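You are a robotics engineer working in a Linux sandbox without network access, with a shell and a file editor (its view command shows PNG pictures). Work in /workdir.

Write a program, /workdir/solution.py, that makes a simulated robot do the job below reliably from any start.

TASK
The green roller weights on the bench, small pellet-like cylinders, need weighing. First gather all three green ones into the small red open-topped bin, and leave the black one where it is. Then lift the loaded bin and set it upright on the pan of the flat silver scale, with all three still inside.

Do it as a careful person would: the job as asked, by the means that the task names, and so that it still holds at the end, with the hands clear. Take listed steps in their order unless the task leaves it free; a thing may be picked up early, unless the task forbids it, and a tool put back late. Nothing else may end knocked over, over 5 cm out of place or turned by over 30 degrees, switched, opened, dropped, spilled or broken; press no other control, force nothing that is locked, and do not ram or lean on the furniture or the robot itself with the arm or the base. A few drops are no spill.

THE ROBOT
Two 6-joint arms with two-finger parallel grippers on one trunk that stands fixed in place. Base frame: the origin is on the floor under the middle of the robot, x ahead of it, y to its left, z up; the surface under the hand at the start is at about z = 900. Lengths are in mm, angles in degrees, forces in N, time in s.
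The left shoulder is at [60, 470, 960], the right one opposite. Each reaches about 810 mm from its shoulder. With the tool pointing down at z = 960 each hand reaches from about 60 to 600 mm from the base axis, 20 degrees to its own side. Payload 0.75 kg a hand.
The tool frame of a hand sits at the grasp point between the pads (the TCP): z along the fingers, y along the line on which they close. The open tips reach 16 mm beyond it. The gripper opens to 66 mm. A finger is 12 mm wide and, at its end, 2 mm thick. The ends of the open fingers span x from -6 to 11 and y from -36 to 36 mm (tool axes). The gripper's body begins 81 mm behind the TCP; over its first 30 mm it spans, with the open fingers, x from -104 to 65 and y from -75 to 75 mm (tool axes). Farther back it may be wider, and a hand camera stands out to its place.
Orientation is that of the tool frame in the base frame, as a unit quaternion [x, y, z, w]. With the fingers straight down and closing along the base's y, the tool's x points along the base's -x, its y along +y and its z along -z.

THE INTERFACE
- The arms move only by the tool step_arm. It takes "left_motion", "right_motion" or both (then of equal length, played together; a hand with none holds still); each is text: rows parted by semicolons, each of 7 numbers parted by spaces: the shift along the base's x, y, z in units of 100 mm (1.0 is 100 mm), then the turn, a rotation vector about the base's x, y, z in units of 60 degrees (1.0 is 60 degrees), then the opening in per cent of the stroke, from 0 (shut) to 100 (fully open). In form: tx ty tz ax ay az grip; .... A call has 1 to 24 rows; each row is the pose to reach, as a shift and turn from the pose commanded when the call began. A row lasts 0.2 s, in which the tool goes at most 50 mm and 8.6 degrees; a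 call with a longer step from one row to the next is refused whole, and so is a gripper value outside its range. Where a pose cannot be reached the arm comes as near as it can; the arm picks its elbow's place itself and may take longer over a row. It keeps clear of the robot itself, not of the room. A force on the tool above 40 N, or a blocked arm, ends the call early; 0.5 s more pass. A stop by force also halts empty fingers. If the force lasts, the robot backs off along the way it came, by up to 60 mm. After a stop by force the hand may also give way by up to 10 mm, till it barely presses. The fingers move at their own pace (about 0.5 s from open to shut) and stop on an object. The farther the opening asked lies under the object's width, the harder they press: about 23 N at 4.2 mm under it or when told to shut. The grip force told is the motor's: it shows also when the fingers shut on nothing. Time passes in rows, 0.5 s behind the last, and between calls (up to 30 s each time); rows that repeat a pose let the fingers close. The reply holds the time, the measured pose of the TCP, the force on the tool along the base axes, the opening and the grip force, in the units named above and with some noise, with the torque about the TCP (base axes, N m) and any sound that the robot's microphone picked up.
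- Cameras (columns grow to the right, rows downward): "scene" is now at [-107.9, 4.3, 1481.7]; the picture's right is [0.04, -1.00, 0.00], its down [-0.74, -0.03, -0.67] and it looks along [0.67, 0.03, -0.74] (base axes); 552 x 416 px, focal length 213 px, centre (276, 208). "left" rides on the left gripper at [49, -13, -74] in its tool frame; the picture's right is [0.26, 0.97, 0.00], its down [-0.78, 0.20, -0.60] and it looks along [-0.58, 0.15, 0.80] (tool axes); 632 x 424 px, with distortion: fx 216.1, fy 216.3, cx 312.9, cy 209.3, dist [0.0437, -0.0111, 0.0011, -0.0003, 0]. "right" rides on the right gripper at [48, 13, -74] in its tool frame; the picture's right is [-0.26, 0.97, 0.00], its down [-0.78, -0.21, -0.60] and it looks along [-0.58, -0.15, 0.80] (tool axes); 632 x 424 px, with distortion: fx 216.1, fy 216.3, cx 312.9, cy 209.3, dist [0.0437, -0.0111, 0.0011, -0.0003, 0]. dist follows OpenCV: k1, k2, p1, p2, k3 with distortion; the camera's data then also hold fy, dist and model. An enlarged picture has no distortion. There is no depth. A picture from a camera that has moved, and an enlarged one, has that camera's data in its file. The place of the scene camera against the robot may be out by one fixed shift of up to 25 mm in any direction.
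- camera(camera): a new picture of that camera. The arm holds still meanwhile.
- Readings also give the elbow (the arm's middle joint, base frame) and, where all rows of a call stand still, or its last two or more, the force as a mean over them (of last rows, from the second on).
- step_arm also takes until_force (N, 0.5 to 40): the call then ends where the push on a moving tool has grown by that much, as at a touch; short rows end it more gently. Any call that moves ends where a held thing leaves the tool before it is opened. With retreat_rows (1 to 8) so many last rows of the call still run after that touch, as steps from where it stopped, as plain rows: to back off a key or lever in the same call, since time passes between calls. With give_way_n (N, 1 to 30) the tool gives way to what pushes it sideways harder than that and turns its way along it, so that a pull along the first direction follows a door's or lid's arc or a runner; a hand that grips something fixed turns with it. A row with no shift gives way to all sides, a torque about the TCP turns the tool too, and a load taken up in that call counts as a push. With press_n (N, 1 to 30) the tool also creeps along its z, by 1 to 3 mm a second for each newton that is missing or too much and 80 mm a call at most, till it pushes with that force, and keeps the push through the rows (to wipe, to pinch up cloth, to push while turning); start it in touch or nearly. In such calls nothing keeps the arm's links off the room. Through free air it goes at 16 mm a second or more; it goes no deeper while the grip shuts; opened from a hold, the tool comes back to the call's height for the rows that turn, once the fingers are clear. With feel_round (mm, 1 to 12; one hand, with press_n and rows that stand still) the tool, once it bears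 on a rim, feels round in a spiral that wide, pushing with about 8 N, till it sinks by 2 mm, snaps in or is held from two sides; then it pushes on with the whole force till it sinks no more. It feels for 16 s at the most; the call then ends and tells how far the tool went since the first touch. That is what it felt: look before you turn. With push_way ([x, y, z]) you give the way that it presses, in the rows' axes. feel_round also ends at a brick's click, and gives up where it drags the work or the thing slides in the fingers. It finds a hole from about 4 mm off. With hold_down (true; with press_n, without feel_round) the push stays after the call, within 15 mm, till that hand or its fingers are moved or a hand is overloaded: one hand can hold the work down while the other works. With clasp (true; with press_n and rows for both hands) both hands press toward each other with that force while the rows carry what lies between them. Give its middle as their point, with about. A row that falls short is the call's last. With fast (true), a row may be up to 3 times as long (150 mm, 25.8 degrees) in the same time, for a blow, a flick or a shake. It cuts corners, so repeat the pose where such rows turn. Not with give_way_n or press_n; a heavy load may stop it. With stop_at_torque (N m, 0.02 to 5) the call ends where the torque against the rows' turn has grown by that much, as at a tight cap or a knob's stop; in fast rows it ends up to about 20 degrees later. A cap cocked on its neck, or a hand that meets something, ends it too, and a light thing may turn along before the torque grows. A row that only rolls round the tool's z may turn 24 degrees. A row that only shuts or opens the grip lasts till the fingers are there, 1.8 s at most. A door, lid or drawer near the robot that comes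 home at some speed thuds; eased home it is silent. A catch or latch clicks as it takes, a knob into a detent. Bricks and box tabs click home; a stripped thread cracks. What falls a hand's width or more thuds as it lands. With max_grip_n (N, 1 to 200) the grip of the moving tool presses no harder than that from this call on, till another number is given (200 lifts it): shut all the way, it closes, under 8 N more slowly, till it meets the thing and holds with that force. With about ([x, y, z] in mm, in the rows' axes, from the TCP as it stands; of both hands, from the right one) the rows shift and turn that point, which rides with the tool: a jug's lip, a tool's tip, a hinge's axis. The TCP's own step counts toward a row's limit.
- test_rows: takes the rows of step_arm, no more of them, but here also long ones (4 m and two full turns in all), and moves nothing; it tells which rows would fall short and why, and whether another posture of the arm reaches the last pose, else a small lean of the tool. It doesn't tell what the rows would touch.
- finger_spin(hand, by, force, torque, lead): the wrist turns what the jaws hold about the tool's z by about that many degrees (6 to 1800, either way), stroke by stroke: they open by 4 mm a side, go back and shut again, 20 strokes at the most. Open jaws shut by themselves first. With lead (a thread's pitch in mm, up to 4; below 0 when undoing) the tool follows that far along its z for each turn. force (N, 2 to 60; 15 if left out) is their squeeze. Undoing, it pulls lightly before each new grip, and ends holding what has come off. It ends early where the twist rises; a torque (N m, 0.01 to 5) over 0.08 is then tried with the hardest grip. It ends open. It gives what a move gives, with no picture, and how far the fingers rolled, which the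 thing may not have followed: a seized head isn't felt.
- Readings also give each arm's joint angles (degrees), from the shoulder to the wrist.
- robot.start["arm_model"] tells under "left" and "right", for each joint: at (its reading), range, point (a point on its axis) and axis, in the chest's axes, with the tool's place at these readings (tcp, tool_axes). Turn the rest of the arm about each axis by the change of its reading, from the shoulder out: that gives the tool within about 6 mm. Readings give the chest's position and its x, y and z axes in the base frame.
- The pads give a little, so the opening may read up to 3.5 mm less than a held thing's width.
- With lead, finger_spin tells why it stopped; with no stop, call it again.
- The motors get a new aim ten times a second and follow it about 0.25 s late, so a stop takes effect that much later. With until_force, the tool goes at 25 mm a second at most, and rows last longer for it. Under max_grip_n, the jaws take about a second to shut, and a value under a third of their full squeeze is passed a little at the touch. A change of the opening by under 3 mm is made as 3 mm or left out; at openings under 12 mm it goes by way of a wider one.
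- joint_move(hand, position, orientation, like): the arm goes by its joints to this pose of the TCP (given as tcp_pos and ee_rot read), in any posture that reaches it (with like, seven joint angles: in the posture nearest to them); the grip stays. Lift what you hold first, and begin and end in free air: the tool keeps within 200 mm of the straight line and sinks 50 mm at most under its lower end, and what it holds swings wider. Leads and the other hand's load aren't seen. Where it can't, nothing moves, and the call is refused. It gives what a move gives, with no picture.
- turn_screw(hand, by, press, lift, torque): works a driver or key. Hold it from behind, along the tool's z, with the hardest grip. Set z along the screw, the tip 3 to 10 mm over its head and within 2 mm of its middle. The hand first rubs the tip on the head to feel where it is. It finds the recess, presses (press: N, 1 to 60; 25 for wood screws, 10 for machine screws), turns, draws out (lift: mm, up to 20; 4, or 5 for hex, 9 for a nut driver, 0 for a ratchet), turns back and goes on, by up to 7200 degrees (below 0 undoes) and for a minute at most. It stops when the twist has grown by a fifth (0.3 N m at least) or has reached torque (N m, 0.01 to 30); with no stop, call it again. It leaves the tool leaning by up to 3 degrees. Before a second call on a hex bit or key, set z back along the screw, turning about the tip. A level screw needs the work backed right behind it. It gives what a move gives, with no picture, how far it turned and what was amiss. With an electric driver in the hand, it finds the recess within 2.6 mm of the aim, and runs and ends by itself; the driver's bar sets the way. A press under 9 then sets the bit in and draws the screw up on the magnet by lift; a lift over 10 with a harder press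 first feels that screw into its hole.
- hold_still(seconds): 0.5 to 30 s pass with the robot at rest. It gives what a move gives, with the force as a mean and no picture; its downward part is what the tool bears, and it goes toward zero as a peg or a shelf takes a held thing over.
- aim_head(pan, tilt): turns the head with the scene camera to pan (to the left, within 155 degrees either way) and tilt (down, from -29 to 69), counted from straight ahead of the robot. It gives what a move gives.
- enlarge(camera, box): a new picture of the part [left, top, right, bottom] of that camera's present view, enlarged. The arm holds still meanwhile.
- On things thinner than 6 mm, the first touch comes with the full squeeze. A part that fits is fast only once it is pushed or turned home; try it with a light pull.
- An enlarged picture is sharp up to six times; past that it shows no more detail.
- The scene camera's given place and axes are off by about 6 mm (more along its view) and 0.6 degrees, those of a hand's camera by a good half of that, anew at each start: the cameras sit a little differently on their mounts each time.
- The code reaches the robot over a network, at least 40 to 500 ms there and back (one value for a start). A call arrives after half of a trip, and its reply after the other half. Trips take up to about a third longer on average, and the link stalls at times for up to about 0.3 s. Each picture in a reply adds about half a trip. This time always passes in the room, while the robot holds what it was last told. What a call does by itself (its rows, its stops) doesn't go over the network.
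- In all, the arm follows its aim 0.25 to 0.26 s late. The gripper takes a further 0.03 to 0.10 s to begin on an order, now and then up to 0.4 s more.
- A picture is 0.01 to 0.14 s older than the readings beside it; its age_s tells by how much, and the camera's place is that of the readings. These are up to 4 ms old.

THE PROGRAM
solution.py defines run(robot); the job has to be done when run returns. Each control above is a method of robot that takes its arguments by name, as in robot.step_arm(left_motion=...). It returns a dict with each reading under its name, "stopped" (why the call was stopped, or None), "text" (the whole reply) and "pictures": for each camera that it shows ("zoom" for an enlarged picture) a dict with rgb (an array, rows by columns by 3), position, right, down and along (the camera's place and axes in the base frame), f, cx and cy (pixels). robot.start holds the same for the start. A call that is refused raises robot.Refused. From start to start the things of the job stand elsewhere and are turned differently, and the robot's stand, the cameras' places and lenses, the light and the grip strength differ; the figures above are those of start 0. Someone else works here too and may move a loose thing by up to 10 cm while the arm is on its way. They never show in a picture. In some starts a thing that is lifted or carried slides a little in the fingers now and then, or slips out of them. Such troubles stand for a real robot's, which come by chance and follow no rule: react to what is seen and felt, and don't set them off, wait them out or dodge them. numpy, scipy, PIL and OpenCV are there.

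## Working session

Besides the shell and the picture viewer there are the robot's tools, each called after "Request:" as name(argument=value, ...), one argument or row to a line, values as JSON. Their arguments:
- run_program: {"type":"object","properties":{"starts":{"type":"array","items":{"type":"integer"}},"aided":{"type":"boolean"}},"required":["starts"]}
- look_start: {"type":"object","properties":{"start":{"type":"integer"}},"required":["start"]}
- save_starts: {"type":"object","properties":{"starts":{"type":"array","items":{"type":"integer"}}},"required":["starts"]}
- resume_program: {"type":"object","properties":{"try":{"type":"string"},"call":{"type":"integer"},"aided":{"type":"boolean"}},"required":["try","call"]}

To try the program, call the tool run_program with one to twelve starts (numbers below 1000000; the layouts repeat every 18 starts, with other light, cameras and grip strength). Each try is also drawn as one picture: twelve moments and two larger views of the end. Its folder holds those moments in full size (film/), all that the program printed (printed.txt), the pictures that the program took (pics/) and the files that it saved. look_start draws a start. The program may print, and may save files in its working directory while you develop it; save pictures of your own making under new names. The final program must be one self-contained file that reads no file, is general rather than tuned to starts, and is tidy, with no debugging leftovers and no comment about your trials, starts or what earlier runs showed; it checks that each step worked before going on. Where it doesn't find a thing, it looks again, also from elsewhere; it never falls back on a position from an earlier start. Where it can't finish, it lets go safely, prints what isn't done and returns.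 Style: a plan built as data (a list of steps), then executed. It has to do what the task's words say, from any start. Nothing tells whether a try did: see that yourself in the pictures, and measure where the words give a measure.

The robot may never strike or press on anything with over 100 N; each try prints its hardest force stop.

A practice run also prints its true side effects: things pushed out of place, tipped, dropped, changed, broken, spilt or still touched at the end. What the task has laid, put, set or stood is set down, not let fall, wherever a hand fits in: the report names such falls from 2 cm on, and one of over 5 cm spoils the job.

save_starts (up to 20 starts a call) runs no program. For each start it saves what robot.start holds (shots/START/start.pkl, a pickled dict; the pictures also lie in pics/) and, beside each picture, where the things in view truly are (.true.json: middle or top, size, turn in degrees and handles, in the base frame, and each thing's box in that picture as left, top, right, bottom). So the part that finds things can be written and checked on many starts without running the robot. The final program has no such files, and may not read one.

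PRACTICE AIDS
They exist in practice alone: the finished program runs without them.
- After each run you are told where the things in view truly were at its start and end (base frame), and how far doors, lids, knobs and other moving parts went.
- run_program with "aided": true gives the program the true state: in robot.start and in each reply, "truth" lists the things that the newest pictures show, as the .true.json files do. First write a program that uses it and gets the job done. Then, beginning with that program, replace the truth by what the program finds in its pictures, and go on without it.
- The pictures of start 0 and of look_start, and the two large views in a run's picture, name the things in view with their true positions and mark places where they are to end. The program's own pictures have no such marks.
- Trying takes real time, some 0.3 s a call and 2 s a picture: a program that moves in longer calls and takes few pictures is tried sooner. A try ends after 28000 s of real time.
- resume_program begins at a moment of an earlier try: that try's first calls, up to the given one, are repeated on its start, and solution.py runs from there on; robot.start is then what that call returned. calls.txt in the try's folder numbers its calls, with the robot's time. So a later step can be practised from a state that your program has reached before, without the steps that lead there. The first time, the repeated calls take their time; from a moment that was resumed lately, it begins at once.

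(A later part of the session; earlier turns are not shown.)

```bash
cd /workdir && cat src/e_plan.py
```

```text
# ---------------------------------------------------------------- the bench and what fits on it

MAP_CELL = 4.0
MAP_XS, MAP_YS = np.arange(180, 860, MAP_CELL), np.arange(-640, 640, MAP_CELL)
RELEASE_OPENING, WALL_OPENING = 31.0, 30.0
BIN_LIFT = 42.0


@dataclass(frozen=True, eq=False)
class Load:
    """What a hand holds: its shape, its pose in the tool frame, and where it was taken from."""
    shape: list
    hold: Pose
    origin: Pose


@dataclass(frozen=True, eq=False)
class Layout:
    """Where things stand. `stowed` counts in the bin's frame; `room` is the distance to the nearest thing or edge."""
    level: float
    bin: Pose
    scale: Pose
    loose: tuple = ()
    stowed: tuple = ()
    others: tuple = ()
    room: np.ndarray = None

    def shifted(self, shift):
        return replace(self, level=self.level + shift[2], bin=self.bin.shifted(shift), scale=self.scale.shifted(shift),
                       loose=tuple(r.shifted(shift) for r in self.loose),
                       others=tuple(r.shifted(shift) for r in self.others))

    def without(self, roller):
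        return replace(self, loose=tuple(r for r in self.loose if apart(r.place, roller.place) > 15))

    @property
    def pan(self):
        return self.scale @ Pose(np.array([PAN_OFFSET, 0, 0]))

    def in_bin(self, spot):
        return bool(np.all(abs(self.bin.to_own(spot)[:2]) < [BIN_HALF_WIDTH, BIN_HALF_DEPTH]))

    def floor_at(self, spot):
        if spot is None:
            return self.level
        if self.in_bin(spot):
            return self.bin.place[2] + BIN_WALL
        return self.scale.place[2] if is_over(self.scale, spot) else self.level

    def room_at(self, spots):
        cells = [(spots[..., 0] - MAP_XS[0]) / MAP_CELL, (spots[..., 1] - MAP_YS[0]) / MAP_CELL]
        return ndimage.map_coordinates(self.room, cells, order=1)

    def obstacles(self, near, radius):
        """Points on everything that stands within the radius of a spot."""
        rollers = self.loose + self.others + tuple(self.bin @ r for r in self.stowed)
        points = np.concatenate([self.bin.to_base(BIN_POINTS), self.scale.to_base(SCALE_POINTS)]
                                + [r.to_base(ROLLER_POINTS) for r in rollers])
        return np.r_[points[apart(points, near) < radius], [near - 1000 * UP]]


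def bin_points():
    """Points along the middle of the bin's walls: on the rim and at two lower heights."""
    x, y = BIN_HALF_WIDTH - BIN_WALL / 2, BIN_HALF_DEPTH - BIN_WALL / 2
    side = [(np.clip(a, -y, y), z) for a, z in BIN_SIDE if z > 0]
    rim = [(-x, a, z) for a, z in side] + [(x, a, z) for a, z in side[::-1]] + [(-x, *side[0])]
    rings = [[(-x, -y, z), (x, -y, z), (x, y, z), (-x, y, z), (-x, -y, z)] for z in (10, 24)]
    return np.concatenate([along_path(rim, 4)] + [along_path(ring, 7) for ring in rings])


BIN_POINTS = bin_points()
SCALE_POINTS = grid(np.linspace(-1, 1, 28) * SCALE_HALF_LENGTH, np.linspace(-1, 1, 22) * SCALE_HALF_WIDTH, 0)
ROLLER_POINTS = np.concatenate([circle(ROLLER_RADIUS, z, 12) for z in (-ROLLER_LENGTH / 2, 0, ROLLER_LENGTH / 2)])


def hand_gap(points, opening, held=None):
    """The least distance from points (tool frame, last but one axis) to the hand and its way in along its z."""
    x, y, z = np.moveaxis(points, -1, 0)
    behind, outward = TIP_Z - z, abs(y) - opening / 2
    flare = np.clip(behind, 0, FINGER_LENGTH)
    gap = np.maximum.reduce([-behind, x - face(FINGER_NEAR, flare), face(FINGER_FAR, flare) - x,
                             -outward, 0.92 * (outward - face(FINGER_OUTER, flare))])
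    for x0, x1, half, front in BODY_BLOCKS:
        gap = np.minimum(gap, np.maximum.reduce([x0 - x, x - x1, abs(y) - half, z - front]))
    if held is not None:
        gap = np.minimum(gap, np.sqrt((x - held[0]) ** 2 + y ** 2 + np.maximum(z - held[2], 0) ** 2) - ROLLER_RADIUS - 0.5)
    return gap.min(axis=-1) - BIN_WALL / 2


def roller_grip(roller, axes):
    """The tool pose with these axes whose pads take the roller a little above its middle."""
    return Pose(roller.place + 2 * UP - axes @ [3.5, 0, 10], axes)


def grip_gap(layout, grip, opening):
    return hand_gap(grip.to_own(layout.obstacles(grip.place, 150)), opening)


def plan_pick(arm, layout, roller, liked_tilt=15):
    """(merit, tool axes, opening) of the best grip on a roller; the layout must not hold that roller."""
    bearing = arm.bearing(roller.place)
    if is_lying(roller):
        yaws = [heading(roller.axes[:, 2]) + quarter for quarter in (0, 90, 180, 270)]
    else:
        yaws = bearing + np.arange(-105, 106, 15)
    points = layout.obstacles(roller.place, 150)
    if is_over(layout.scale, roller.place):
        points = points[abs(points[:, 2] - layout.scale.place[2]) > 0.01]
    best = (-np.inf, None, None)
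    for yaw, tilt, opening in itertools.product(yaws, range(-20, 36, 5), (46.0, 37.0)):
        grip = roller_grip(roller, tool_axes(yaw, tilt))
        strain = max(arm.strain(pose.place, pose.axes) for pose in (grip, grip.backed_off(45)))
        if np.isfinite(strain):
            gap = hand_gap(grip.to_own(points), opening)
            merit = (min(gap, 10) + min(gap - 3, 0) - strain - 0.06 * abs(tilt - liked_tilt)
                     - 0.25 * max(tilt - 25, -tilt, 0) - 0.15 * (46 - opening))
            if merit > best[0]:
                best = (merit, grip.axes, opening)
    return best


def settings(arm, hold, spots, yaws, points):
    """For spots on a floor: the merit and tool pose of the best way to set the held roller down on each."""
    merits = np.full(len(spots), -np.inf)
    places, turns = np.zeros((len(spots), 3)), np.zeros((len(spots), 3, 3))
    for yaw, tilt in itertools.product(yaws, range(-10, 41, 5)):
        axes = tool_axes(yaw, tilt)
        lean = Pose(np.zeros(3), axes @ hold.axes).lean
        askew = min(lean, 90 - lean)
        if askew > 22:
            continue
        height = ROLLER_LENGTH / 2 * np.cos(np.radians(lean)) + ROLLER_RADIUS * np.sin(np.radians(lean))
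        tools = spots + height * UP - axes @ hold.place
        strain = np.maximum(arm.strain(tools, axes), arm.strain(tools - 45 * axes[:, 2], axes))
        reachable = np.flatnonzero(np.isfinite(strain))
        own = (points @ axes).astype(np.float32)[None] - (tools[reachable] @ axes).astype(np.float32)[:, None]
        merit = np.minimum(hand_gap(own, RELEASE_OPENING, hold.place), 8) - strain[reachable] - 0.08 * askew
        better = reachable[merit > merits[reachable]]
        merits[reachable] = np.maximum(merits[reachable], merit)
        places[better], turns[better] = tools[better], axes
    return merits, [Pose(place, axes) for place, axes in zip(places, turns)]


def plan_slot(arm, layout, hold):
    """(merit, tool pose) for setting the held roller into the bin so that room stays for those to come."""
    spots = layout.bin.to_base(grid(np.arange(-32, 33, 4), np.arange(-34, 35, 4), BIN_WALL))
    bearing, square = arm.bearing(layout.bin.place), heading(layout.bin.axes[:, 0])
    yaws = [yaw for yaw in square + np.arange(0, 360, 15) if abs(wrapped(yaw - bearing)) < 100]
    points = np.concatenate([layout.bin.to_base(BIN_POINTS)] + [(layout.bin @ r).to_base(ROLLER_POINTS) for r in layout.stowed])
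    merits, tools = settings(arm, hold, spots, yaws, points)
    order = np.argsort(-merits)[:170]
    spaced = apart(spots[order, None], spots[None, order]) >= 2 * ROLLER_RADIUS + 5
    sets = np.arange(len(order))[:, None]
    for _ in range(ROLLERS_WANTED - len(layout.stowed) - 1):
        rows, added = np.nonzero(spaced[sets].all(axis=1) & (np.arange(len(order)) > sets[:, -1:]))
        if len(rows):
            sets = np.c_[sets[rows], added]
    values = merits[order[sets]]
    worth = values.min(axis=1) + 0.2 * values.mean(axis=1)
    chosen = order[sets[worth.argmax()]]
    first = max(chosen, key=lambda i: apart(spots[i], arm.shoulder))
    if not np.isfinite(merits[first]):
        first = order[0]
    return merits[first], tools[first]


def hold_with(axes):
    """A standing roller's pose in the tool frame when it is gripped with these tool axes."""
    roller = Pose(np.zeros(3))
    return roller_grip(roller, axes).inverse() @ roller


def plan_setting(arm, layout, spot, hold):
    """(merit, tool pose) for setting the held roller down on a spot of the bench."""
    yaws = arm.bearing(spot) + np.arange(-80, 81, 20)
    merits, tools = settings(arm, hold, spot[None], yaws, layout.obstacles(spot, 150))
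    return merits[0], tools[0]


def open_spot(giver, taker, layout, near, hold):
    """A spot on open bench where the giver can leave a roller and the taker can pick it up, or None."""
    spots = grid(MAP_XS[::3], MAP_YS[::3], layout.level)
    room = np.minimum.reduce([layout.room_at(spots), apart(spots, layout.bin.place) - 65]
                             + [apart(spots, r.place) - ROLLER_RADIUS for r in layout.loose])
    far = np.maximum(apart(spots, giver.shoulder) - 20, apart(spots, taker.shoulder))
    cost = np.where(room > 30, np.maximum(far, 570) + 0.1 * apart(spots, near) - 1.5 * np.minimum(room, 70), np.inf)
    best = (0.0, None)
    for i in np.argsort(cost)[:60:3]:
        if np.isfinite(cost[i]):
            merit = min(plan_setting(giver, layout, spots[i], hold)[0], plan_pick(taker, layout, standing(spots[i]))[0])
            if merit > best[0] + 0.5:
                best = (merit, spots[i])
    return best[1]


def wall_grips():
    """Tool poses in the bin's frame that pinch one of its three high walls, and the cost of each."""
    x, y = BIN_HALF_WIDTH - BIN_WALL / 2, BIN_HALF_DEPTH - BIN_WALL / 2
    grips, costs = [], []
    for (middle, along), way, offset, tilt in itertools.product(
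            (((0, y), 0), ((-x, 4), 90), ((x, 4), 90)), (0, 180), (-10, 0, 10), range(0, 46, 5)):
        axes = tool_axes(along + way, tilt)
        pad = np.r_[middle, BIN_HEIGHT - 15] + yawed(along + way)[:, 0] * offset
        grip = Pose(pad - axes @ [3.5, 0, 7], axes)
        if hand_gap(grip.to_own(BIN_POINTS), WALL_OPENING) > 4:
            grips.append(grip)
            costs.append(0.04 * tilt + 0.1 * max(tilt - 30, 0) + 0.1 * abs(offset))
    return grips, np.array(costs)


def grip_strains(arm, bins, grips):
    """The arm's strain for each bin pose (rows) and grip (columns), both standing and lifted."""
    bin_places, bin_axes = np.array([b.place for b in bins]), np.array([b.axes for b in bins])
    axes = bin_axes[:, None] @ np.array([g.axes for g in grips])[None]
    places = bin_places[:, None] + np.einsum("bij,gj->bgi", bin_axes, np.array([g.place for g in grips]))
    return np.maximum(arm.strain(places, axes), arm.strain(places + BIN_LIFT * UP, axes))


def pan_poses(layout):
    """Bin poses on the middle of the pan, and the cost of each for not being square with the scale."""
    yaws = np.arange(0, 360, 10)
    return [layout.pan @ Pose(np.zeros(3), yawed(yaw)) for yaw in yaws], 0.06 * abs(wrapped(yaws, 90))


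def open_poses(layout):
    """Bin poses on open bench."""
    spots = grid(MAP_XS[::3], MAP_YS[::3], layout.level)
    spots = spots[(layout.room_at(spots) > BIN_HALF_WIDTH + 14) & (apart(spots, layout.bin.place) < 260)]
    footprint = BIN_POINTS[BIN_POINTS[:, 2] == 10]
    poses = []
    for yaw in range(0, 360, 15):
        clear = layout.room_at(spots[:, None] + footprint @ yawed(yaw).T).min(axis=1, initial=np.inf) > 16
        poses += [Pose(spot, yawed(yaw)) for spot in spots[clear]]
    return poses


def carry_costs(arm, start, goals, grips, own_costs):
    """The cost of carrying the bin from its start to each goal (rows) with each grip (columns)."""
    turning = np.array([abs(wrapped(heading(goal.axes[:, 0]) - heading(start.axes[:, 0]))) for goal in goals])
    return grip_strains(arm, [start], grips) + grip_strains(arm, goals, grips) + own_costs + 0.008 * turning[:, None]


def plan_carries(arms, layout):
    """(arm, grip, goal) of each carry that brings the bin onto the pan (goal None): one, or a relay of two."""
    grips, own_costs = wall_grips()
    pans, pan_costs = pan_poses(layout)
    options = []
    for arm in arms:
        costs = carry_costs(arm, layout.bin, pans, grips, own_costs) + pan_costs[:, None]
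        options.append((costs.min(), [(arm, grips[costs.min(axis=0).argmin()], None)]))
    stops = open_poses(layout) if not any(np.isfinite(cost) for cost, _ in options) else []
    for giver, taker in itertools.permutations(arms) if stops else ():
        first = carry_costs(giver, layout.bin, stops, grips, own_costs)
        on_pan = (grip_strains(taker, pans, grips) + pan_costs[:, None]).min(axis=0)
        second = grip_strains(taker, stops, grips) + own_costs + on_pan
        totals = first.min(axis=1) + 2 * second.min(axis=1)
        i = totals.argmin()
        options.append((totals[i], [(giver, grips[first[i].argmin()], stops[i]), (taker, grips[second[i].argmin()], None)]))
    cost, carries = min(options, key=lambda option: option[0])
    return carries if np.isfinite(cost) else []


def plan_pan_pose(arm, layout, bin_pose, grip):
    """The pose on the pan to which the arm best brings the bin that it holds."""
    pans, pan_costs = pan_poses(layout)
    turning = np.array([abs(wrapped(heading(pan.axes[:, 0]) - heading(bin_pose.axes[:, 0]))) for pan in pans])
    costs = grip_strains(arm, pans, [grip])[:, 0] + pan_costs + 0.008 * turning
    return pans[costs.argmin()] if np.isfinite(costs.min()) else None


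def viewpoint(arm, spot, level, twist=0.0, least_tilt=0):
    """A tool pose from which the hand's camera sees a spot clear of the fingers, as steeply as reach allows; or None."""
    for distance, tilt in itertools.product((135, 190, 250), range(least_tilt, 51, 5)):
        axes = tool_axes(arm.bearing(spot) + twist, tilt)
        pose = Pose(spot - axes @ [12, 0, distance], axes)
        pose = pose.backed_off(max(0.0, level + TRAVEL_HEIGHT + 15 - pose.place[2]) / np.cos(np.radians(tilt)))
        if np.isfinite(arm.strain(pose.place, axes)):
            return pose
    return None


def standoff(arm, pose, level):
    """The pose drawn back along its fingers up to travel height."""
    return arm.within_reach(pose.backed_off(max(0.0, level + TRAVEL_HEIGHT - pose.place[2]) / -pose.axes[2, 2]))
```

```bash
cd /workdir && cat src/f_job.py
```

```text
# ---------------------------------------------------------------- looking

PAN_TOLERANCE = 14.0
BENCH_FRONT = 28.0  # the bench's front face, which looks like so much more of its top


def on_bench(spot):
    return MAP_XS[0] < spot[0] < 760 and abs(spot[1]) < MAP_YS[-1]


def by_match(found):
    return found[1]


def merged(known, more, least_gap=17.0):
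    """The known rollers, and those of the others that are not among them."""
    for roller in more:
        if all(apart(roller.place, other.place) > least_gap for other in known):
            known += (roller,)
    return known


def free_room(tiles, layout):
    """For each cell of the map, the distance to the bench's edge or to any thing but the bin and the green rollers."""
    cells = grid(MAP_XS, MAP_YS, layout.level)
    free = np.all(abs(layout.bin.to_own(cells)[:, :2]) < [BIN_HALF_WIDTH + 6, BIN_HALF_DEPTH + 6], axis=1)
    for roller in layout.loose:
        free |= apart(cells, roller.place) < 30
    free = free.reshape(len(MAP_XS), -1)
    for tile in tiles:
        free |= top_view(tile, tile.bench, MAP_XS, MAP_YS, layout.level)
    free = blobs(ndimage.binary_opening(free, iterations=2), 0)[0]
    free &= MAP_CELL * np.cumsum(free, axis=0) > BENCH_FRONT
    return MAP_CELL * ndimage.distance_transform_edt(np.pad(free, 1))[1:-1, 1:-1]


class Watch:
    """Keeps the layout up to date through the three cameras."""

    def __init__(self, head, arms):
        self.head, self.arms = head, arms
        self.level, self.layout, self.calibrated = NOMINAL_BENCH, None, False

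    def clear_way(self, worker=None):
        for arm in self.arms:
            if arm is not worker:
                arm.park(self.level)

    def zoom(self, spot, half_width):
        view = self.head.zoom(spot, half_width)
        for arm in self.arms:
            view.hide(arm.shape(), arm.pose, 3)
        return view

    def scene_bin(self, spot, scale, height_doubt):
        """The bin's pose from an enlarged scene picture of where it is thought to be, or None."""
        view = self.zoom(spot + 25 * UP, 110)
        pose, _ = search_bin(view, self.level, scale, on_bench, height_doubt)
        pose = pose and fit_bin(view, pose, [20, 20, 2 * height_doubt, 3, 3, 5], (8, 4, 3))
        trace("  scene bin", pose and pose.place, pose and [heading(pose.axes[:, 0]), pose.lean, bin_match(view, pose, scale)])
        return pose if pose and bin_match(view, pose, scale) > 0.6 else None

    def survey(self):
        """Map the bench with the scene camera, turning the head if the bin or the scale is not found."""
        self.clear_way()
        height_doubt = 2.0 if self.calibrated else 15.0
        for pan in (0, 30, -30):
            self.head.aim(pan)
            tiles = [self.zoom(np.array([480, y + 5 * pan, self.level]), 330) for y in (200, -200)]
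            scale, match = max((search_scale(tile, self.level, MAP_XS, MAP_YS) for tile in tiles), key=by_match)
            trace("  scale", scale.place, [heading(scale.axes[:, 0]), match])
            rough, _ = max((search_bin(tile, self.level, scale, on_bench, height_doubt) for tile in tiles), key=by_match)
            bin_pose = rough and self.scene_bin(rough.place, scale, height_doubt)
            if bin_pose and match > 0.5:
                self.layout = Layout(self.level, bin_pose, scale)
                return tiles
        raise Setback("the bin or the scale is not in sight")

    def map_bench(self):
        """Survey the bench, and note its loose rollers and its free room."""
        tiles, layout = self.survey(), self.layout
        if layout.bin.lean < 5:
            floor = layout.scale.place[2] if is_over(layout.scale, layout.bin.place) else layout.level
            layout = replace(layout, bin=levelled(layout.bin, floor))
        greens = sorted((found for tile in tiles for found in find_green_rollers(tile, layout.floor_at, on_bench)), key=by_match)
        trace("  greens", *[(r.place, round(float(m), 2), is_lying(r)) for r, m in greens])
        loose = merged((), (roller for roller, match in reversed(greens) if match > 0.3 and not layout.in_bin(roller.place)))
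        others = merged(loose, (r for tile in tiles for r in find_other_rollers(tile, layout.level, on_bench)))[len(loose):]
        layout = replace(layout, loose=loose, others=others)
        self.layout = replace(layout, room=free_room(tiles, layout))

    def calibrate(self):
        """Bring both hands and the scene camera into line, by the bin that all of them see."""
        self.survey()
        seen_from_head, scale = self.layout.bin, self.layout.scale
        self.layout = self.layout.shifted((self.level - seen_from_head.place[2]) * UP)
        sightings = []
        for arm in sorted(self.arms, key=lambda arm: apart(arm.shoulder, seen_from_head.place)):
            steepest = viewpoint(arm, self.layout.bin.place, self.level)
            for twist, tilt in ((0, 0), (45, 20), (-45, 20), (0, 40 if steepest and steepest.lean < 30 else 50)):
                if self.go_look(arm, self.layout.bin.place, twist, tilt):
                    self.sight_bin(arm, 70)
                    sightings.append((arm, arm.joints, arm.pose.inverse() @ self.layout.bin))
                    self.layout = replace(self.layout, bin=calibrate(self.arms, sightings, self.level))
        self.clear_way()
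        again = self.scene_bin(seen_from_head.place, scale, 15.0)
        if again is None or apart(again.place, seen_from_head.place) > 10 or not sightings:
            raise Setback("the bin was moved")
        self.head.shift = self.layout.bin.place - (seen_from_head.place + again.place) / 2
        self.level, self.calibrated = self.layout.bin.place[2], True
        trace("calibrated", self.head.shift, self.layout.bin.place, heading(self.layout.bin.axes[:, 0]), *[a.offsets for a in self.arms])

    def go_look(self, arm, spot, twist=0.0, least_tilt=0):
        """Take the hand to where it sees the spot; tells whether there is such a place."""
        pose = viewpoint(arm, spot, self.level, twist, least_tilt)
        if pose is not None:
            self.clear_way(arm)
            arm.travel(pose)
        return pose is not None

    def sight_bin(self, arm, leeway):
        """Find the bin in the hand's picture, within the leeway of its known place; returns the picture."""
        view, known, scale = arm.look(), self.layout.bin, self.layout.scale
        freedom = [8, 8, 3, 1.2, 1.2, 5] if self.calibrated else [20, 20, 10, 4, 4, 5]
        pose = fit_bin(view, known, freedom, (32, 20, 10, 5, 3))
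        if bin_match(view, pose, scale) < 0.88:
            found, _ = search_bin(view, self.level, scale, lambda spot: apart(spot, known.place) < 170, freedom[2])
            if found is not None:
                turned = wrapped(heading(found.axes[:, 0]) - heading(known.axes[:, 0]), 90)
                found = fit_bin(view, Pose(found.place, yawed(turned) @ known.axes), freedom)
                pose = max(pose, found, key=lambda p: bin_match(view, p, scale))
        match = bin_match(view, pose, scale)
        trace("  hand bin", arm.side, arm.pose.place, pose.place, pose.place - known.place, turn_vector(pose.axes @ known.axes.T), match)
        if match < 0.7:
            raise Setback("the hand's camera does not find the bin")
        self.layout = replace(self.layout, bin=levelled(pose) if self.calibrated and pose.lean < 5 else pose)
        if apart(pose.place, known.place) > leeway or abs(turn_vector(pose.axes @ known.axes.T)[2]) > 20:
            raise Setback("the bin was moved")
        return view

    def sight_roller(self, arm, known, leeway):
        """Find a roller in the hand's picture, within the leeway of its known place."""
        view = arm.look()
        layout = self.layout.shifted((known.place[2] - self.rest_height(known)) * UP)
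        found = [r for r, match in find_green_rollers(view, layout.floor_at, lambda spot: apart(spot, known.place) < 60)
                 if match > 0.3]
        roller = min(found, key=lambda r: apart(r.place, known.place), default=None)
        if roller is None or apart(roller.place, known.place) > leeway:
            raise Setback("the roller is not where it was")
        roller = fit_roller(view, roller, [8, 8, 5])
        trace("  hand roller", arm.side, roller.place, roller.place - known.place, arm.pose.to_own(roller.place), is_lying(roller))
        return roller

    def rest_height(self, roller):
        return self.layout.floor_at(roller.place) + (ROLLER_RADIUS if is_lying(roller) else ROLLER_LENGTH / 2)

    def note_rollers(self, view):
        """Add the rollers that a hand's picture shows in the bin, and loose ones as far as some are missing."""
        layout = self.layout
        found = find_green_rollers(view, layout.floor_at, lambda spot: on_bench(spot) and apart(spot, view.camera.place) < 220)
        trace("  hand greens", *[(r.place, round(float(m), 2), is_lying(r), layout.in_bin(r.place)) for r, m in found])
        inside = [layout.bin.inverse() @ r for r, match in found if layout.in_bin(r.place) and match > 0.2]
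        outside = [r for r, match in found if not layout.in_bin(r.place) and match > 0.45]
        stowed = merged(layout.stowed, inside)
        loose = merged(layout.loose, outside, 22.0)[:max(len(layout.loose), ROLLERS_WANTED - len(stowed))]
        self.layout = replace(layout, stowed=stowed, loose=loose)

    def count(self, arm):
        """Look into the bin from above, and note afresh what it holds."""
        if not self.go_look(arm, self.layout.bin.place):
            raise Setback("the bin is too far to look into")
        view = self.sight_bin(arm, 40)
        self.layout = replace(self.layout, stowed=())
        self.note_rollers(view)

    def take_stock(self):
        """Map the bench and look into the bin; where rollers are missing, look for them from elsewhere."""
        self.map_bench()
        by_distance = sorted(self.arms, key=lambda arm: apart(arm.shoulder, self.layout.bin.place))
        self.count(by_distance[0])
        middle = self.layout.bin.place
        lookouts = [(arm, middle + shift, twist) for arm in by_distance
                    for shift, twist in (([70, 0, 0], 0), ([0, 0, 0], 60), ([0, 0, 0], -60))]
        lookouts += [(self.arms[int(y < 0)], np.array([x, y, self.level]), 0) for y in (80, -80, 260, -260, 440, -440) for x in (400, 530)]
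        for arm, spot, twist in lookouts:
            if len(self.layout.stowed) + len(self.layout.loose) >= ROLLERS_WANTED:
                return
            if self.go_look(arm, spot, twist):
                self.note_rollers(self.sight_bin(arm, 25) if apart(spot, middle) < 1 else arm.look())

    def sight_scale(self):
        view = self.zoom(self.layout.scale.place, 260)
        scale = fit_scale(view, self.layout.scale)
        trace("  scale again", scale.place - self.layout.scale.place)
        self.layout = replace(self.layout, scale=scale)

    def sight_held_bin(self, arm):
        """The held bin's pose in the tool frame, or None if the picture does not show it in the fingers."""
        view, known, scale = arm.look(), arm.pose @ arm.load.hold, self.layout.scale
        fitted = fit_bin(view, known, [6, 6, 6, 5, 5, 3], (40, 24, 12, 6, 3))
        matches = [bin_match(view, pose, scale) for pose in (known, fitted)]
        trace("  held bin", fitted.place, fitted.place - known.place, turn_vector(fitted.axes @ known.axes.T), fitted.lean, matches)
        pose = fitted if matches[1] > matches[0] + 0.03 else known
        if max(matches) < 0.7 or pose.to_own(arm.pose.to_base([0, 0, TIP_Z]))[2] > BIN_HEIGHT - 3:
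            return None
        return arm.pose.inverse() @ pose


# ---------------------------------------------------------------- handling

class Hands:
    """The steps of the job. Each one checks its outcome and raises a Setback if it did not work."""

    def __init__(self, watch):
        self.watch = watch

    @property
    def layout(self):
        return self.watch.layout

    def withdraw(self, arm):
        arm.rise_by(50)
        arm.move(standoff(arm, arm.pose, self.watch.level))

    def pick(self, arm, roller, liked_tilt):
        """Take a roller from the bench."""
        watch = self.watch
        watch.clear_way(arm)
        watch.layout = around = self.layout.without(roller)
        merit, axes, arm.opening = plan_pick(arm, around, roller, liked_tilt)
        trace("  pick merit", merit)
        if axes is None:
            arm.opening = STROKE
            raise Setback("the roller is out of reach")
        arm.travel(standoff(arm, roller_grip(roller, axes), watch.level))
        known = roller
        for back, leeway in ((55, 25), (24, 12), (0, 8)):
            roller = watch.sight_roller(arm, roller, leeway)
            if is_lying(roller) != is_lying(known):
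                raise Setback("the roller does not stand as it did")
            arm.sink_to(roller_grip(roller, axes).backed_off(back), 2.0 if back < 30 else 6.0)
        roller = watch.sight_roller(arm, roller, 8)
        if np.linalg.norm(arm.pose.place - roller_grip(roller, axes).place) > 3:
            arm.sink_to(roller_grip(roller, axes))
        hold = arm.pose.inverse() @ roller
        arm.set_fingers(0)
        arm.load = Load(ROLLER, Pose(hold.place * [1, 0, 1], hold.axes), roller)
        trace("  gripped", arm.width, hold.place)
        self.check_roller_held(arm)
        self.withdraw(arm)
        self.check_roller_held(arm)

    @staticmethod
    def check_roller_held(arm):
        if not arm.has_roller:
            raise Setback("the fingers do not hold the roller")

    def release(self, arm, opening):
        arm.set_fingers(opening)
        arm.load = None
        self.withdraw(arm)

    def leave(self, arm, spot):
        """Set the held roller down on a spot of the bench."""
        _, tool = plan_setting(arm, self.layout, spot, arm.load.hold)
        arm.travel(standoff(arm, tool, self.watch.level))
        arm.sink_to(tool.backed_off(25), 4.0)
        self.check_roller_held(arm)
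        if arm.sink_to(tool.shifted(-2 * UP)) > 10:
            raise Setback("the roller came to rest on something")
        self.release(arm, 46)

    def stow(self, arm):
        """Set the held roller down in the bin."""
        watch, hold = self.watch, arm.load.hold
        before = len(self.layout.stowed)
        merit, tool = plan_slot(arm, self.layout, hold)
        if not np.isfinite(merit):
            raise Setback("the bin is out of reach")
        slot = self.layout.bin.inverse() @ tool
        trace("  slot", merit, (slot @ hold).place, tool.lean, (tool @ hold).lean)
        arm.travel(standoff(arm, tool, watch.level))
        for back, leeway in ((66, 20), (30, 10)):
            watch.sight_bin(arm, leeway)
            arm.sink_to((self.layout.bin @ slot).backed_off(back), 1.5)
            self.check_roller_held(arm)
        if arm.sink_to((self.layout.bin @ slot).shifted(-UP), 1.5) > 10:
            raise Setback("the roller came to rest on something")
        self.release(arm, RELEASE_OPENING)
        watch.count(arm)
        if len(self.layout.stowed) <= before:
            raise Setback("the bin shows no more rollers than before")

    def lift_bin(self, arm, grip):
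        """Pinch a wall of the bin and lift it."""
        watch = self.watch
        watch.clear_way(arm)
        arm.opening = WALL_OPENING
        arm.travel(standoff(arm, self.layout.bin @ grip, self.layout.bin.place[2] + 10))
        for back, leeway in ((36, 30), (0, 12)):
            watch.sight_bin(arm, leeway)
            above = arm.sink_to((self.layout.bin @ grip).backed_off(back))
        if above > 8:
            raise Setback("the fingers came to rest on something")
        origin = self.layout.bin
        hold = arm.pose.inverse() @ origin
        arm.set_fingers(0)
        arm.load = Load(BIN, hold, origin)
        trace("  gripped", arm.width)
        arm.rise_by(BIN_LIFT, 10.0)
        self.check_bin_held(arm)

    def check_bin_held(self, arm):
        hold = self.watch.sight_held_bin(arm)
        if hold is None:
            arm.load = None
            raise Setback("the fingers do not hold the bin")
        arm.load = replace(arm.load, hold=hold)

    def set_bin_down(self, arm, goal):
        """Carry the held bin low over the bench to the goal, or to the pan if that is None, and let go."""
        if goal is None:
            self.watch.sight_scale()
            goal = plan_pan_pose(arm, self.layout, arm.load.origin, self.upright_grip(arm))
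            if goal is None:
                raise Setback("the pan is out of reach")
        over = goal.shifted((self.watch.level + BIN_LIFT - goal.place[2]) * UP)
        arm.move(arm.within_reach(over @ arm.load.hold.inverse()), 20.0)
        self.check_bin_held(arm)
        arm.sink_to(goal.shifted(12 * UP) @ arm.load.hold.inverse(), 3.0)
        self.check_bin_held(arm)
        if arm.sink_to(goal.shifted(-3 * UP) @ arm.load.hold.inverse()) > 12:
            raise Setback("the bin came to rest on something")
        self.watch.layout = replace(self.layout, bin=goal)
        self.release(arm, WALL_OPENING)
        self.watch.count(arm)
        if len(self.layout.stowed) < ROLLERS_WANTED:
            raise Setback("the bin does not show all the rollers")

    @staticmethod
    def upright_grip(arm):
        return arm.load.hold.inverse()

    def make_safe(self):
        """After a setback: set down what is held, and take the hands up."""
        for arm in self.watch.arms:
            if arm.load is not None and arm.load.shape is ROLLER and not arm.has_roller:
                arm.load = None
            if arm.load is None:
                if arm.opening < WALL_OPENING:
                    arm.set_fingers(WALL_OPENING)
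                if arm.pose.place[2] < self.watch.level + TRAVEL_HEIGHT - 10:
                    self.withdraw(arm)
            elif arm.load.shape is BIN:
                self.check_bin_held(arm)
                self.set_bin_down(arm, arm.load.origin)
            else:
                self.withdraw(arm)
                spot = open_spot(arm, arm, self.layout, arm.load.origin.place, arm.load.hold)
                self.leave(arm, np.r_[arm.load.origin.place[:2], self.watch.level] if spot is None else spot)


# ---------------------------------------------------------------- the plan

MOST_ROUNDS = 6


@dataclass(frozen=True)
class Step:
    what: str
    action: object
    arguments: tuple = ()


def gathering_steps(hands, arms, layout):
    """Each loose roller goes into the bin, by way of the other hand if the stowing hand cannot reach it."""
    slots = [(plan_slot(arm, layout, hold_with(tool_axes(0, 15))), arm) for arm in arms]
    (_, slot), stower = max(slots, key=lambda entry: entry[0][0] - 0.01 * apart(entry[1].shoulder, layout.bin.place))
    helper = next(arm for arm in arms if arm is not stower)
    steps = []
    for _ in layout.loose[:ROLLERS_WANTED - len(layout.stowed)]:
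        picks = [(plan_pick(stower, layout.without(r), r, slot.lean)[0], r) for r in layout.loose]
        merit, roller = max(picks, key=lambda pick: pick[0])
        layout = layout.without(roller)
        if merit < 2:
            other_merit, axes, _ = plan_pick(helper, layout, roller)
            spot = open_spot(helper, stower, layout, roller.place, hold_with(axes)) if other_merit > merit else None
            if spot is not None:
                steps += [Step("pick up a far roller", hands.pick, (helper, roller, 15)),
                          Step("leave it for the other hand", hands.leave, (helper, spot))]
                roller = standing(spot)
        steps += [Step("pick up a roller", hands.pick, (stower, roller, slot.lean)),
                  Step("set it into the bin", hands.stow, (stower,))]
    return steps


def carrying_steps(hands, arms, layout):
    steps = []
    for arm, grip, goal in plan_carries(arms, replace(layout, loose=())):
        steps += [Step("lift the bin", hands.lift_bin, (arm, grip)),
                  Step("set it on the pan" if goal is None else "leave it for the other hand", hands.set_bin_down, (arm, goal))]
    return steps


def not_done(layout):
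    """What is still to do, in words."""
    if layout is None:
        return ["the bin and the scale were not found"]
    left = []
    if len(layout.stowed) < ROLLERS_WANTED:
        left.append(f"only {len(layout.stowed)} of {ROLLERS_WANTED} green rollers are seen in the bin")
    if apart(layout.bin.place, layout.pan.place) > PAN_TOLERANCE or layout.bin.lean > 5:
        left.append("the bin does not stand on the pan")
    return left


def build_plan(hands, arms, layout):
    """The steps that lead from this layout to the finished job, as far as the things that were found allow."""
    steps = gathering_steps(hands, arms, layout) if len(layout.stowed) < ROLLERS_WANTED else []
    if len(layout.stowed) + len(layout.loose) >= ROLLERS_WANTED:
        steps += carrying_steps(hands, arms, layout)
    return steps


def attempt(step):
    """Run a step; tells whether it worked."""
    trace(step.what)
    try:
        step.action(*step.arguments)
    except Setback as setback:
        print(f"{step.what}: {setback}")
        return False
    return True


def run(robot):
    link = Link(robot)
    arms = [Arm(link, side) for side in ("left", "right")]
    watch = Watch(Head(link), arms)
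    hands = Hands(watch)
    make_safe = Step("set down what is held", hands.make_safe)
    for _ in range(MOST_ROUNDS):
        if (watch.calibrated or attempt(Step("line up the cameras", watch.calibrate))) and attempt(Step("take stock", watch.take_stock)):
            if not not_done(watch.layout):
                break
            all(attempt(step) for step in build_plan(hands, arms, watch.layout))
        any(attempt(make_safe) for _ in range(3))
    attempt(Step("take the hands clear", watch.clear_way))
    left = not_done(watch.layout)
    print("Not done: " + "; ".join(left) if left else "Done: the bin stands on the pan with the three green rollers.")
```

```bash
cd /workdir && cat runs/007_start27/printed.txt; grep -v "move " runs/007_start27/trace.txt | cut -c1-260 | head -120
```

```text
89 pick up a roller: the roller is not where it was
107 pick up a roller: the roller is not where it was
124 pick up a roller: the roller is not where it was
142 pick up a roller: the roller is not where it was
158 pick up a roller: the roller is not where it was
174 pick up a roller: the roller is not where it was
177 Not done: only 2 of 3 green rollers are seen in the bin; the bin does not stand on the pan
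0 line up the cameras
6   scale [457.1 145.9 918.0] [-0.36 0.95]
7   scene bin [518.3 -131.8 900.6] [0.70 1.1 0.96]
9   hand bin right [507.0 -139.6 1033.8] [518.1 -117.5 896.2] [-0.14 14.3 -3.8] [-1.3 0.67 -4.5] 0.96
11   hand bin right [511.1 -145.6 1025.6] [514.8 -111.5 899.7] [-0.83 1.1 0.04] [-2.7 -0.22 -0.08] 0.96
14   hand bin right [480.5 -103.9 1036.5] [514.1 -106.9 898.0] [-0.93 -0.09 -1.9] [2.6 -0.60 0.32] 0.97
16   hand bin right [444.5 -163.1 1014.5] [516.1 -109.7 898.2] [2.8 1.8 -1.0] [0.59 1.2 0.33] 0.96
20   hand bin left [459.7 -39.5 1018.7] [527.2 -125.6 898.8] [11.8 -14.9 0.55] [1.6 -2.6 2.1] 0.95
22   hand bin left [443.5 -20.9 1004.8] [522.3 -121.0 899.9] [0.58 -0.76 1.9] [1.0 -1.1 1.4] 0.93
25   scene bin [518.4 -131.7 900.5] [0.78 1.2 0.96]
25 calibrated [2.8 11.8 -2.4] [521.1 -120.0 898.1] -0.42 [1.00 0.58 -0.42 -3.1 1.4 1.1] [-1.1 0.48 -0.59 1.3 -0.56 -4.1]
25 take stock
27   scale [459.5 157.9 916.1] [-0.47 0.91]
28   scene bin [521.3 -120.0 898.0] [0.77 1.2 0.96]
28   greens ([618.1 -160.7 907.1] 0.27 False) ([387.2 -113.4 907.1] 0.74 False) ([398.6 -56.1 907.1] 0.81 False) ([398.8 -56.4 907.1] 0.84 False) ([387.3 -113.6 907.1] 0.89 False)
30   hand bin right [499.6 -136.2 1030.7] [520.8 -120.5 898.3] [-0.50 -0.54 0.18] [-0.52 -0.78 -1.7] 0.96
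30   hand greens ([620.6 -163.8 907.1] 0.49 False False)
30 pick up a roller
30   pick merit 10.00
32   hand roller right [391.7 -110.9 903.5] [4.4 2.7 -3.6] [-2.2 -0.82 99.8] False
34   hand roller right [391.1 -110.6 905.1] [-0.56 0.29 1.5] [4.6 -1.1 67.0] False
36   hand roller right [390.8 -110.5 906.1] [-0.27 0.09 0.99] [4.0 -0.68 36.0] False
38   hand roller right [391.0 -110.3 906.5] [0.11 0.21 0.46] [3.7 1.1 12.3] False
39   gripped 21.30 [3.7 1.1 12.3]
41 set it into the bin
41   slot 6.70 [28.0 -14.0 12.0] 20.00 0.16
43   hand bin right [518.4 -131.6 998.6] [520.3 -120.0 897.8] [-0.48 0.60 -0.48] [0.86 0.60 0.33] 0.98
48   hand bin right [526.1 -134.0 980.2] [520.0 -120.1 897.7] [-0.33 -0.13 -0.11] [-0.08 0.80 0.18] 0.99
56   hand bin right [500.9 -132.9 1034.9] [521.0 -123.9 898.2] [1.0 -3.8 0.53] [-0.30 -0.56 -0.75] 0.96
56   hand greens ([618.3 -163.7 907.1] 0.74 False False) ([545.2 -137.6 910.2] 0.63 False True)
56 pick up a roller
56   pick merit 10.00
58   hand roller right [403.7 -54.5 903.2] [4.9 1.9 -3.9] [-2.0 -0.78 104.4] False
60   hand roller right [403.2 -54.6 905.4] [-0.48 -0.14 2.2] [1.8 -1.7 62.2] False
62   hand roller right [402.6 -54.5 906.0] [-0.58 0.12 0.64] [2.2 -0.32 34.5] False
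64   hand roller right [402.8 -54.2 906.6] [0.22 0.30 0.54] [5.3 0.84 11.6] False
65   gripped 21.30 [5.3 0.84 11.6]
67 set it into the bin
67   slot 4.32 [0.00 18.0 12.9] 15.00 4.85
69   hand bin right [522.5 -124.4 1000.6] [520.2 -121.5 899.9] [-0.80 2.4 1.6] [-0.63 0.48 0.37] 0.97
72   hand bin right [520.5 -118.7 989.1] [520.3 -121.6 900.0] [0.08 -0.07 0.08] [-0.32 0.02 -0.01] 0.97
79   hand bin right [506.1 -137.4 1034.7] [521.2 -123.9 898.1] [0.85 -2.3 -1.9] [-0.64 -0.61 -0.33] 0.95
79   hand greens ([519.9 -108.7 910.1] 0.62 False True) ([619.3 -164.0 907.1] 0.77 False False) ([545.7 -137.5 910.1] 0.64 False True)
79 pick up a roller
79   pick merit 7.23
81   hand roller right [620.7 -164.4 903.7] [0.10 -0.56 -3.4] [2.2 -4.0 108.1] False
83   hand roller right [621.4 -164.1 904.3] [0.65 0.32 0.57] [-0.55 3.8 65.0] False
85   hand roller right [621.4 -163.7 904.8] [0.08 0.36 0.55] [5.9 -0.05 36.1] False
89 PRINT pick up a roller: the roller is not where it was
89 set down what is held
92 take stock
95   scale [459.5 157.9 916.1] [-0.46 0.91]
96   scene bin [521.4 -123.2 898.2] [0.42 1.2 0.95]
96   greens ([550.6 -133.4 910.1] 0.17 False) ([546.7 -137.0 910.1] 0.37 False)
98   hand bin right [500.6 -141.9 1030.0] [520.8 -123.8 898.4] [-0.61 -0.65 0.31] [-0.13 -0.62 -1.5] 0.95
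98   hand greens ([519.4 -108.3 910.4] 0.61 False True) ([545.5 -137.8 910.4] 0.63 False True) ([620.1 -163.9 907.1] 0.46 False False)
98 pick up a roller
98   pick merit 6.40
100   hand roller right [620.8 -164.6 903.7] [0.67 -0.65 -3.5] [1.9 -4.5 108.2] False
102   hand roller right [620.3 -163.8 905.2] [-0.48 0.79 1.6] [2.2 2.6 61.5] False
105   hand roller right [620.7 -163.4 905.3] [0.33 0.35 0.05] [5.8 0.11 37.1] False
107 PRINT pick up a roller: the roller is not where it was
107 set down what is held
109 take stock
112   scale [459.5 157.9 916.1] [-0.47 0.91]
113   scene bin [521.3 -123.2 898.2] [0.42 1.2 0.95]
113   greens ([546.7 -137.0 910.1] 0.39 False)
115   hand bin right [501.5 -139.7 1030.0] [521.1 -123.6 898.3] [-0.19 -0.42 0.23] [-0.49 -0.70 -1.6] 0.95
115   hand greens ([520.8 -108.0 910.3] 0.62 False True) ([545.1 -137.9 910.3] 0.60 False True) ([620.7 -163.5 907.1] 0.46 False False)
115 pick up a roller
115   pick merit 6.57
117   hand roller right [621.5 -164.6 903.2] [0.83 -1.1 -3.9] [2.2 -4.0 107.4] False
119   hand roller right [622.0 -163.9 903.6] [0.46 0.64 0.48] [-0.10 3.4 65.4] False
122   hand roller right [620.4 -163.1 905.7] [-1.6 0.81 2.1] [5.1 0.60 31.4] False
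124 PRINT pick up a roller: the roller is not where it was
124 set down what is held
126 take stock
129   scale [459.5 157.9 916.1] [-0.46 0.91]
130   scene bin [521.4 -123.2 898.1] [0.43 1.2 0.95]
130   greens ([550.6 -133.4 910.1] 0.15 False) ([546.7 -137.0 910.1] 0.38 False)
132   hand bin right [500.3 -139.4 1030.4] [521.0 -123.7 898.3] [-0.45 -0.53 0.16] [-0.28 -0.58 -1.6] 0.95
132   hand greens ([519.4 -108.0 910.3] 0.62 False True) ([545.8 -137.4 910.3] 0.62 False True) ([620.7 -163.5 907.1] 0.43 False False)
134   hand greens ([519.6 -107.5 910.3] 0.68 False True) ([545.6 -137.4 910.3] 0.66 False True) ([618.2 -163.4 907.1] 0.85 False False)
134 pick up a roller
134   pick merit 4.76
136   hand roller right [620.7 -164.4 903.5] [2.6 -1.0 -3.6] [6.1 1.5 108.4] False
138   hand roller right [621.0 -164.0 904.7] [0.22 0.37 1.2] [0.13 -0.53 67.1] False
140   hand roller right [620.5 -163.4 905.9] [-0.47 0.67 1.2] [4.2 1.7 34.1] False
142 PRINT pick up a roller: the roller is not where it was
142 set down what is held
144 take stock
147   scale [459.5 157.8 916.1] [-0.50 0.91]
148   scene bin [521.6 -123.2 898.0] [0.43 1.3 0.95]
148   greens ([550.6 -133.4 910.1] 0.16 False) ([546.7 -137.0 910.1] 0.37 False)
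150   hand bin right [500.7 -140.7 1031.5] [520.9 -123.7 898.3] [-0.64 -0.49 0.17] [-0.59 -0.77 -1.6] 0.95
150   hand greens ([519.5 -108.0 910.3] 0.61 False True) ([545.8 -137.4 910.3] 0.61 False True) ([619.1 -163.6 907.1] 0.50 False False)
150 pick up a roller
150   pick merit 5.60
152   hand roller right [621.7 -164.3 902.5] [2.6 -0.68 -4.6] [1.4 -5.4 107.9] False
154   hand roller right [621.1 -163.8 904.1] [-0.60 0.45 1.6] [1.9 2.9 65.2] False
156   hand roller right [620.6 -163.4 905.3] [-0.57 0.40 1.2] [4.9 1.3 35.0] False
158 PRINT pick up a roller: the roller is not where it was
158 set down what is held
160 take stock
163   scale [459.5 157.8 916.1] [-0.47 0.91]
164   scene bin [521.4 -123.2 898.1] [0.43 1.2 0.95]
164   greens ([550.6 -133.4 910.1] 0.16 False) ([546.7 -137.0 910.1] 0.36 False)
166   hand bin right [501.4 -140.6 1030.1] [521.0 -123.5 898.2] [-0.47 -0.27 0.04] [-0.63 -0.67 -1.6] 0.95
166   hand greens ([519.9 -107.6 910.2] 0.66 False True) ([545.2 -137.2 910.2] 0.63 False True) ([619.8 -163.8 907.1] 0.50 False False)
166 pick up a roller
166   pick merit 6.17
168   hand roller right [621.4 -164.4 902.9] [1.6 -0.56 -4.2] [1.7 -2.0 108.0] False
170   hand roller right [621.2 -164.0 904.2] [-0.14 0.44 1.3] [4.2 -0.20 67.1] False
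172   hand roller right [619.6 -163.2 905.8] [-1.6 0.72 1.6] [2.6 1.6 32.0] False
174 PRINT pick up a roller: the roller is not where it was
174 set down what is held
176 take the hands clear
177 PRINT Not done: only 2 of 3 green rollers are seen in the bin; the bin does not stand on the pan
```

```bash
cd /workdir && cat dev/rp.py; cat dev/wrap.py; cat build.py; ls runs/ runs/007_start27
```

```text
"""helpers: load(run) -> start, log (1-based list with rgb filled); pic(run, call) -> file; Replay robot"""
import pickle,glob,os,re,sys,numpy as np,cv2
sys.path.insert(0,'/workdir')
def files(run):
    fs=[f for f in glob.glob(f'/workdir/runs/{run}/pics/*.png') if not os.path.basename(f).startswith('000')]
    return sorted(fs,key=lambda f:int(os.path.basename(f).split('_')[0]))
_C={}
def load(run):
    if run not in _C:
        start,log=pickle.load(open(f'/workdir/runs/{run}/log.pkl','rb')); fs=iter(files(run)); names={}
        for i,(n,k,r) in enumerate(log):
            if isinstance(r,dict):
                for c,p in r['pictures'].items():
                    f=next(fs); assert f.endswith(c+'.png'),(f,c); names[i+1]=f
                    p['rgb']=cv2.imread(f)[...,::-1].copy()
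        _C[run]=(start,[None]+log,names)
    return _C[run]
def pic(run,call): return load(run)[2][call]
class Done(BaseException): pass
class Replay:
    class Refused(Exception): pass
    def __init__(s,run,upto=10**9): s.start,s.log,_=load(run); s.i=0; s.upto=min(upto,len(s.log)-1)
    def __getattr__(s,n):
        def f(**k):
            s.i+=1
            if s.i>s.upto or s.log[s.i][0]!=n: raise Done(s.i)
            r=s.log[s.i][2]
            if isinstance(r,str): raise s.Refused(r)
            return r
        return f
def source(): return ''.join(open(f).read() for f in sorted(glob.glob('/workdir/src/*.py')))+open('/workdir/dev/wrap.py').read()
if __name__=='__main__':
    from montage import montage
    out,cols,scale=sys.argv[1:4]
    montage([pic(a.split(':')[0],int(c)) for a in sys.argv[4:] for c in a.split(':')[1].split(',')],out,int(cols),float(scale))


# ---- development wrapper
import pickle, traceback, builtins
_LINES, _LOG = [], []
def _fmt(x):
    if isinstance(x, (np.ndarray, list)): return "[" + " ".join("%.1f" % v if abs(v) > 1 else "%.2f" % v for v in np.ravel(x)) + "]"
    if isinstance(x, tuple): return "(" + " ".join(_fmt(v) for v in x) + ")"
    if isinstance(x, (float, np.floating)): return "%.2f" % x
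    return str(x)
def trace(*a):
    _LINES.append("%d %s" % (len(_LOG), " ".join(_fmt(x) for x in a)))
def print(*a):
    trace("PRINT", *a); builtins.print(len(_LOG), *a)
class _Rec:
    def __init__(s, r): s.r, s.start, s.Refused = r, r.start, r.Refused
    def __getattr__(s, n):
        def f(**k):
            try: r = getattr(s.r, n)(**k)
            except s.Refused as e:
                _LOG.append((n, k, str(e))); raise
            _LOG.append((n, k, {**r, "pictures": {c: {a: b for a, b in p.items() if a != "rgb"} for c, p in r.get("pictures", {}).items()}}))
            return r
        return f
_run = run
def run(robot):
    try: _run(_Rec(robot))
    except Exception:
        print(traceback.format_exc()[-600:])
    finally:
        if type(robot).__name__ != "Replay":
            open("trace.txt", "w").write("\n".join(_LINES) + "\n"); pickle.dump((robot.start, _LOG), open("log.pkl", "wb"))
"""python3 build.py [final]  -> solution.py (dev build logs calls and keeps trace lines)"""
import sys,glob,re
src=''.join(open(f).read() for f in sorted(glob.glob('/workdir/src/*.py')))
if 'final' in sys.argv:
    src=''.join(l for l in src.splitlines(True) if not l.lstrip().startswith('trace('))
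else:
    src+=open('/workdir/dev/wrap.py').read()
open('/workdir/solution.py','w').write(src)
compile(src,'solution.py','exec'); print(len(src.splitlines()),'lines')
runs/:
002_start0
003_start0
004_start1
004_start11
004_start2
004_start4
005_start0
006_start13
006_start3
006_start7
006_start9
007_start19
007_start21
007_start24
007_start25
007_start27
007_start31

runs/007_start27:
calls.txt
film
film.png
log.pkl
pics
printed.txt
solution.py
trace.txt
```

```bash
cd /workdir && sed -n 84,92p runs/007_start27/calls.txt | cut -c1-200; python3 dev/rp.py m1.png 2 1.0 007_start27:83,85,89,107
```

```text
84 144.9 s step_arm
85 145.0 s camera
86 147.1 s step_arm
87 148.4 s step_arm
88 149.6 s step_arm
89 149.8 s camera
90 151.8 s step_arm
91 153.1 s step_arm
92 154.5 s step_arm
```

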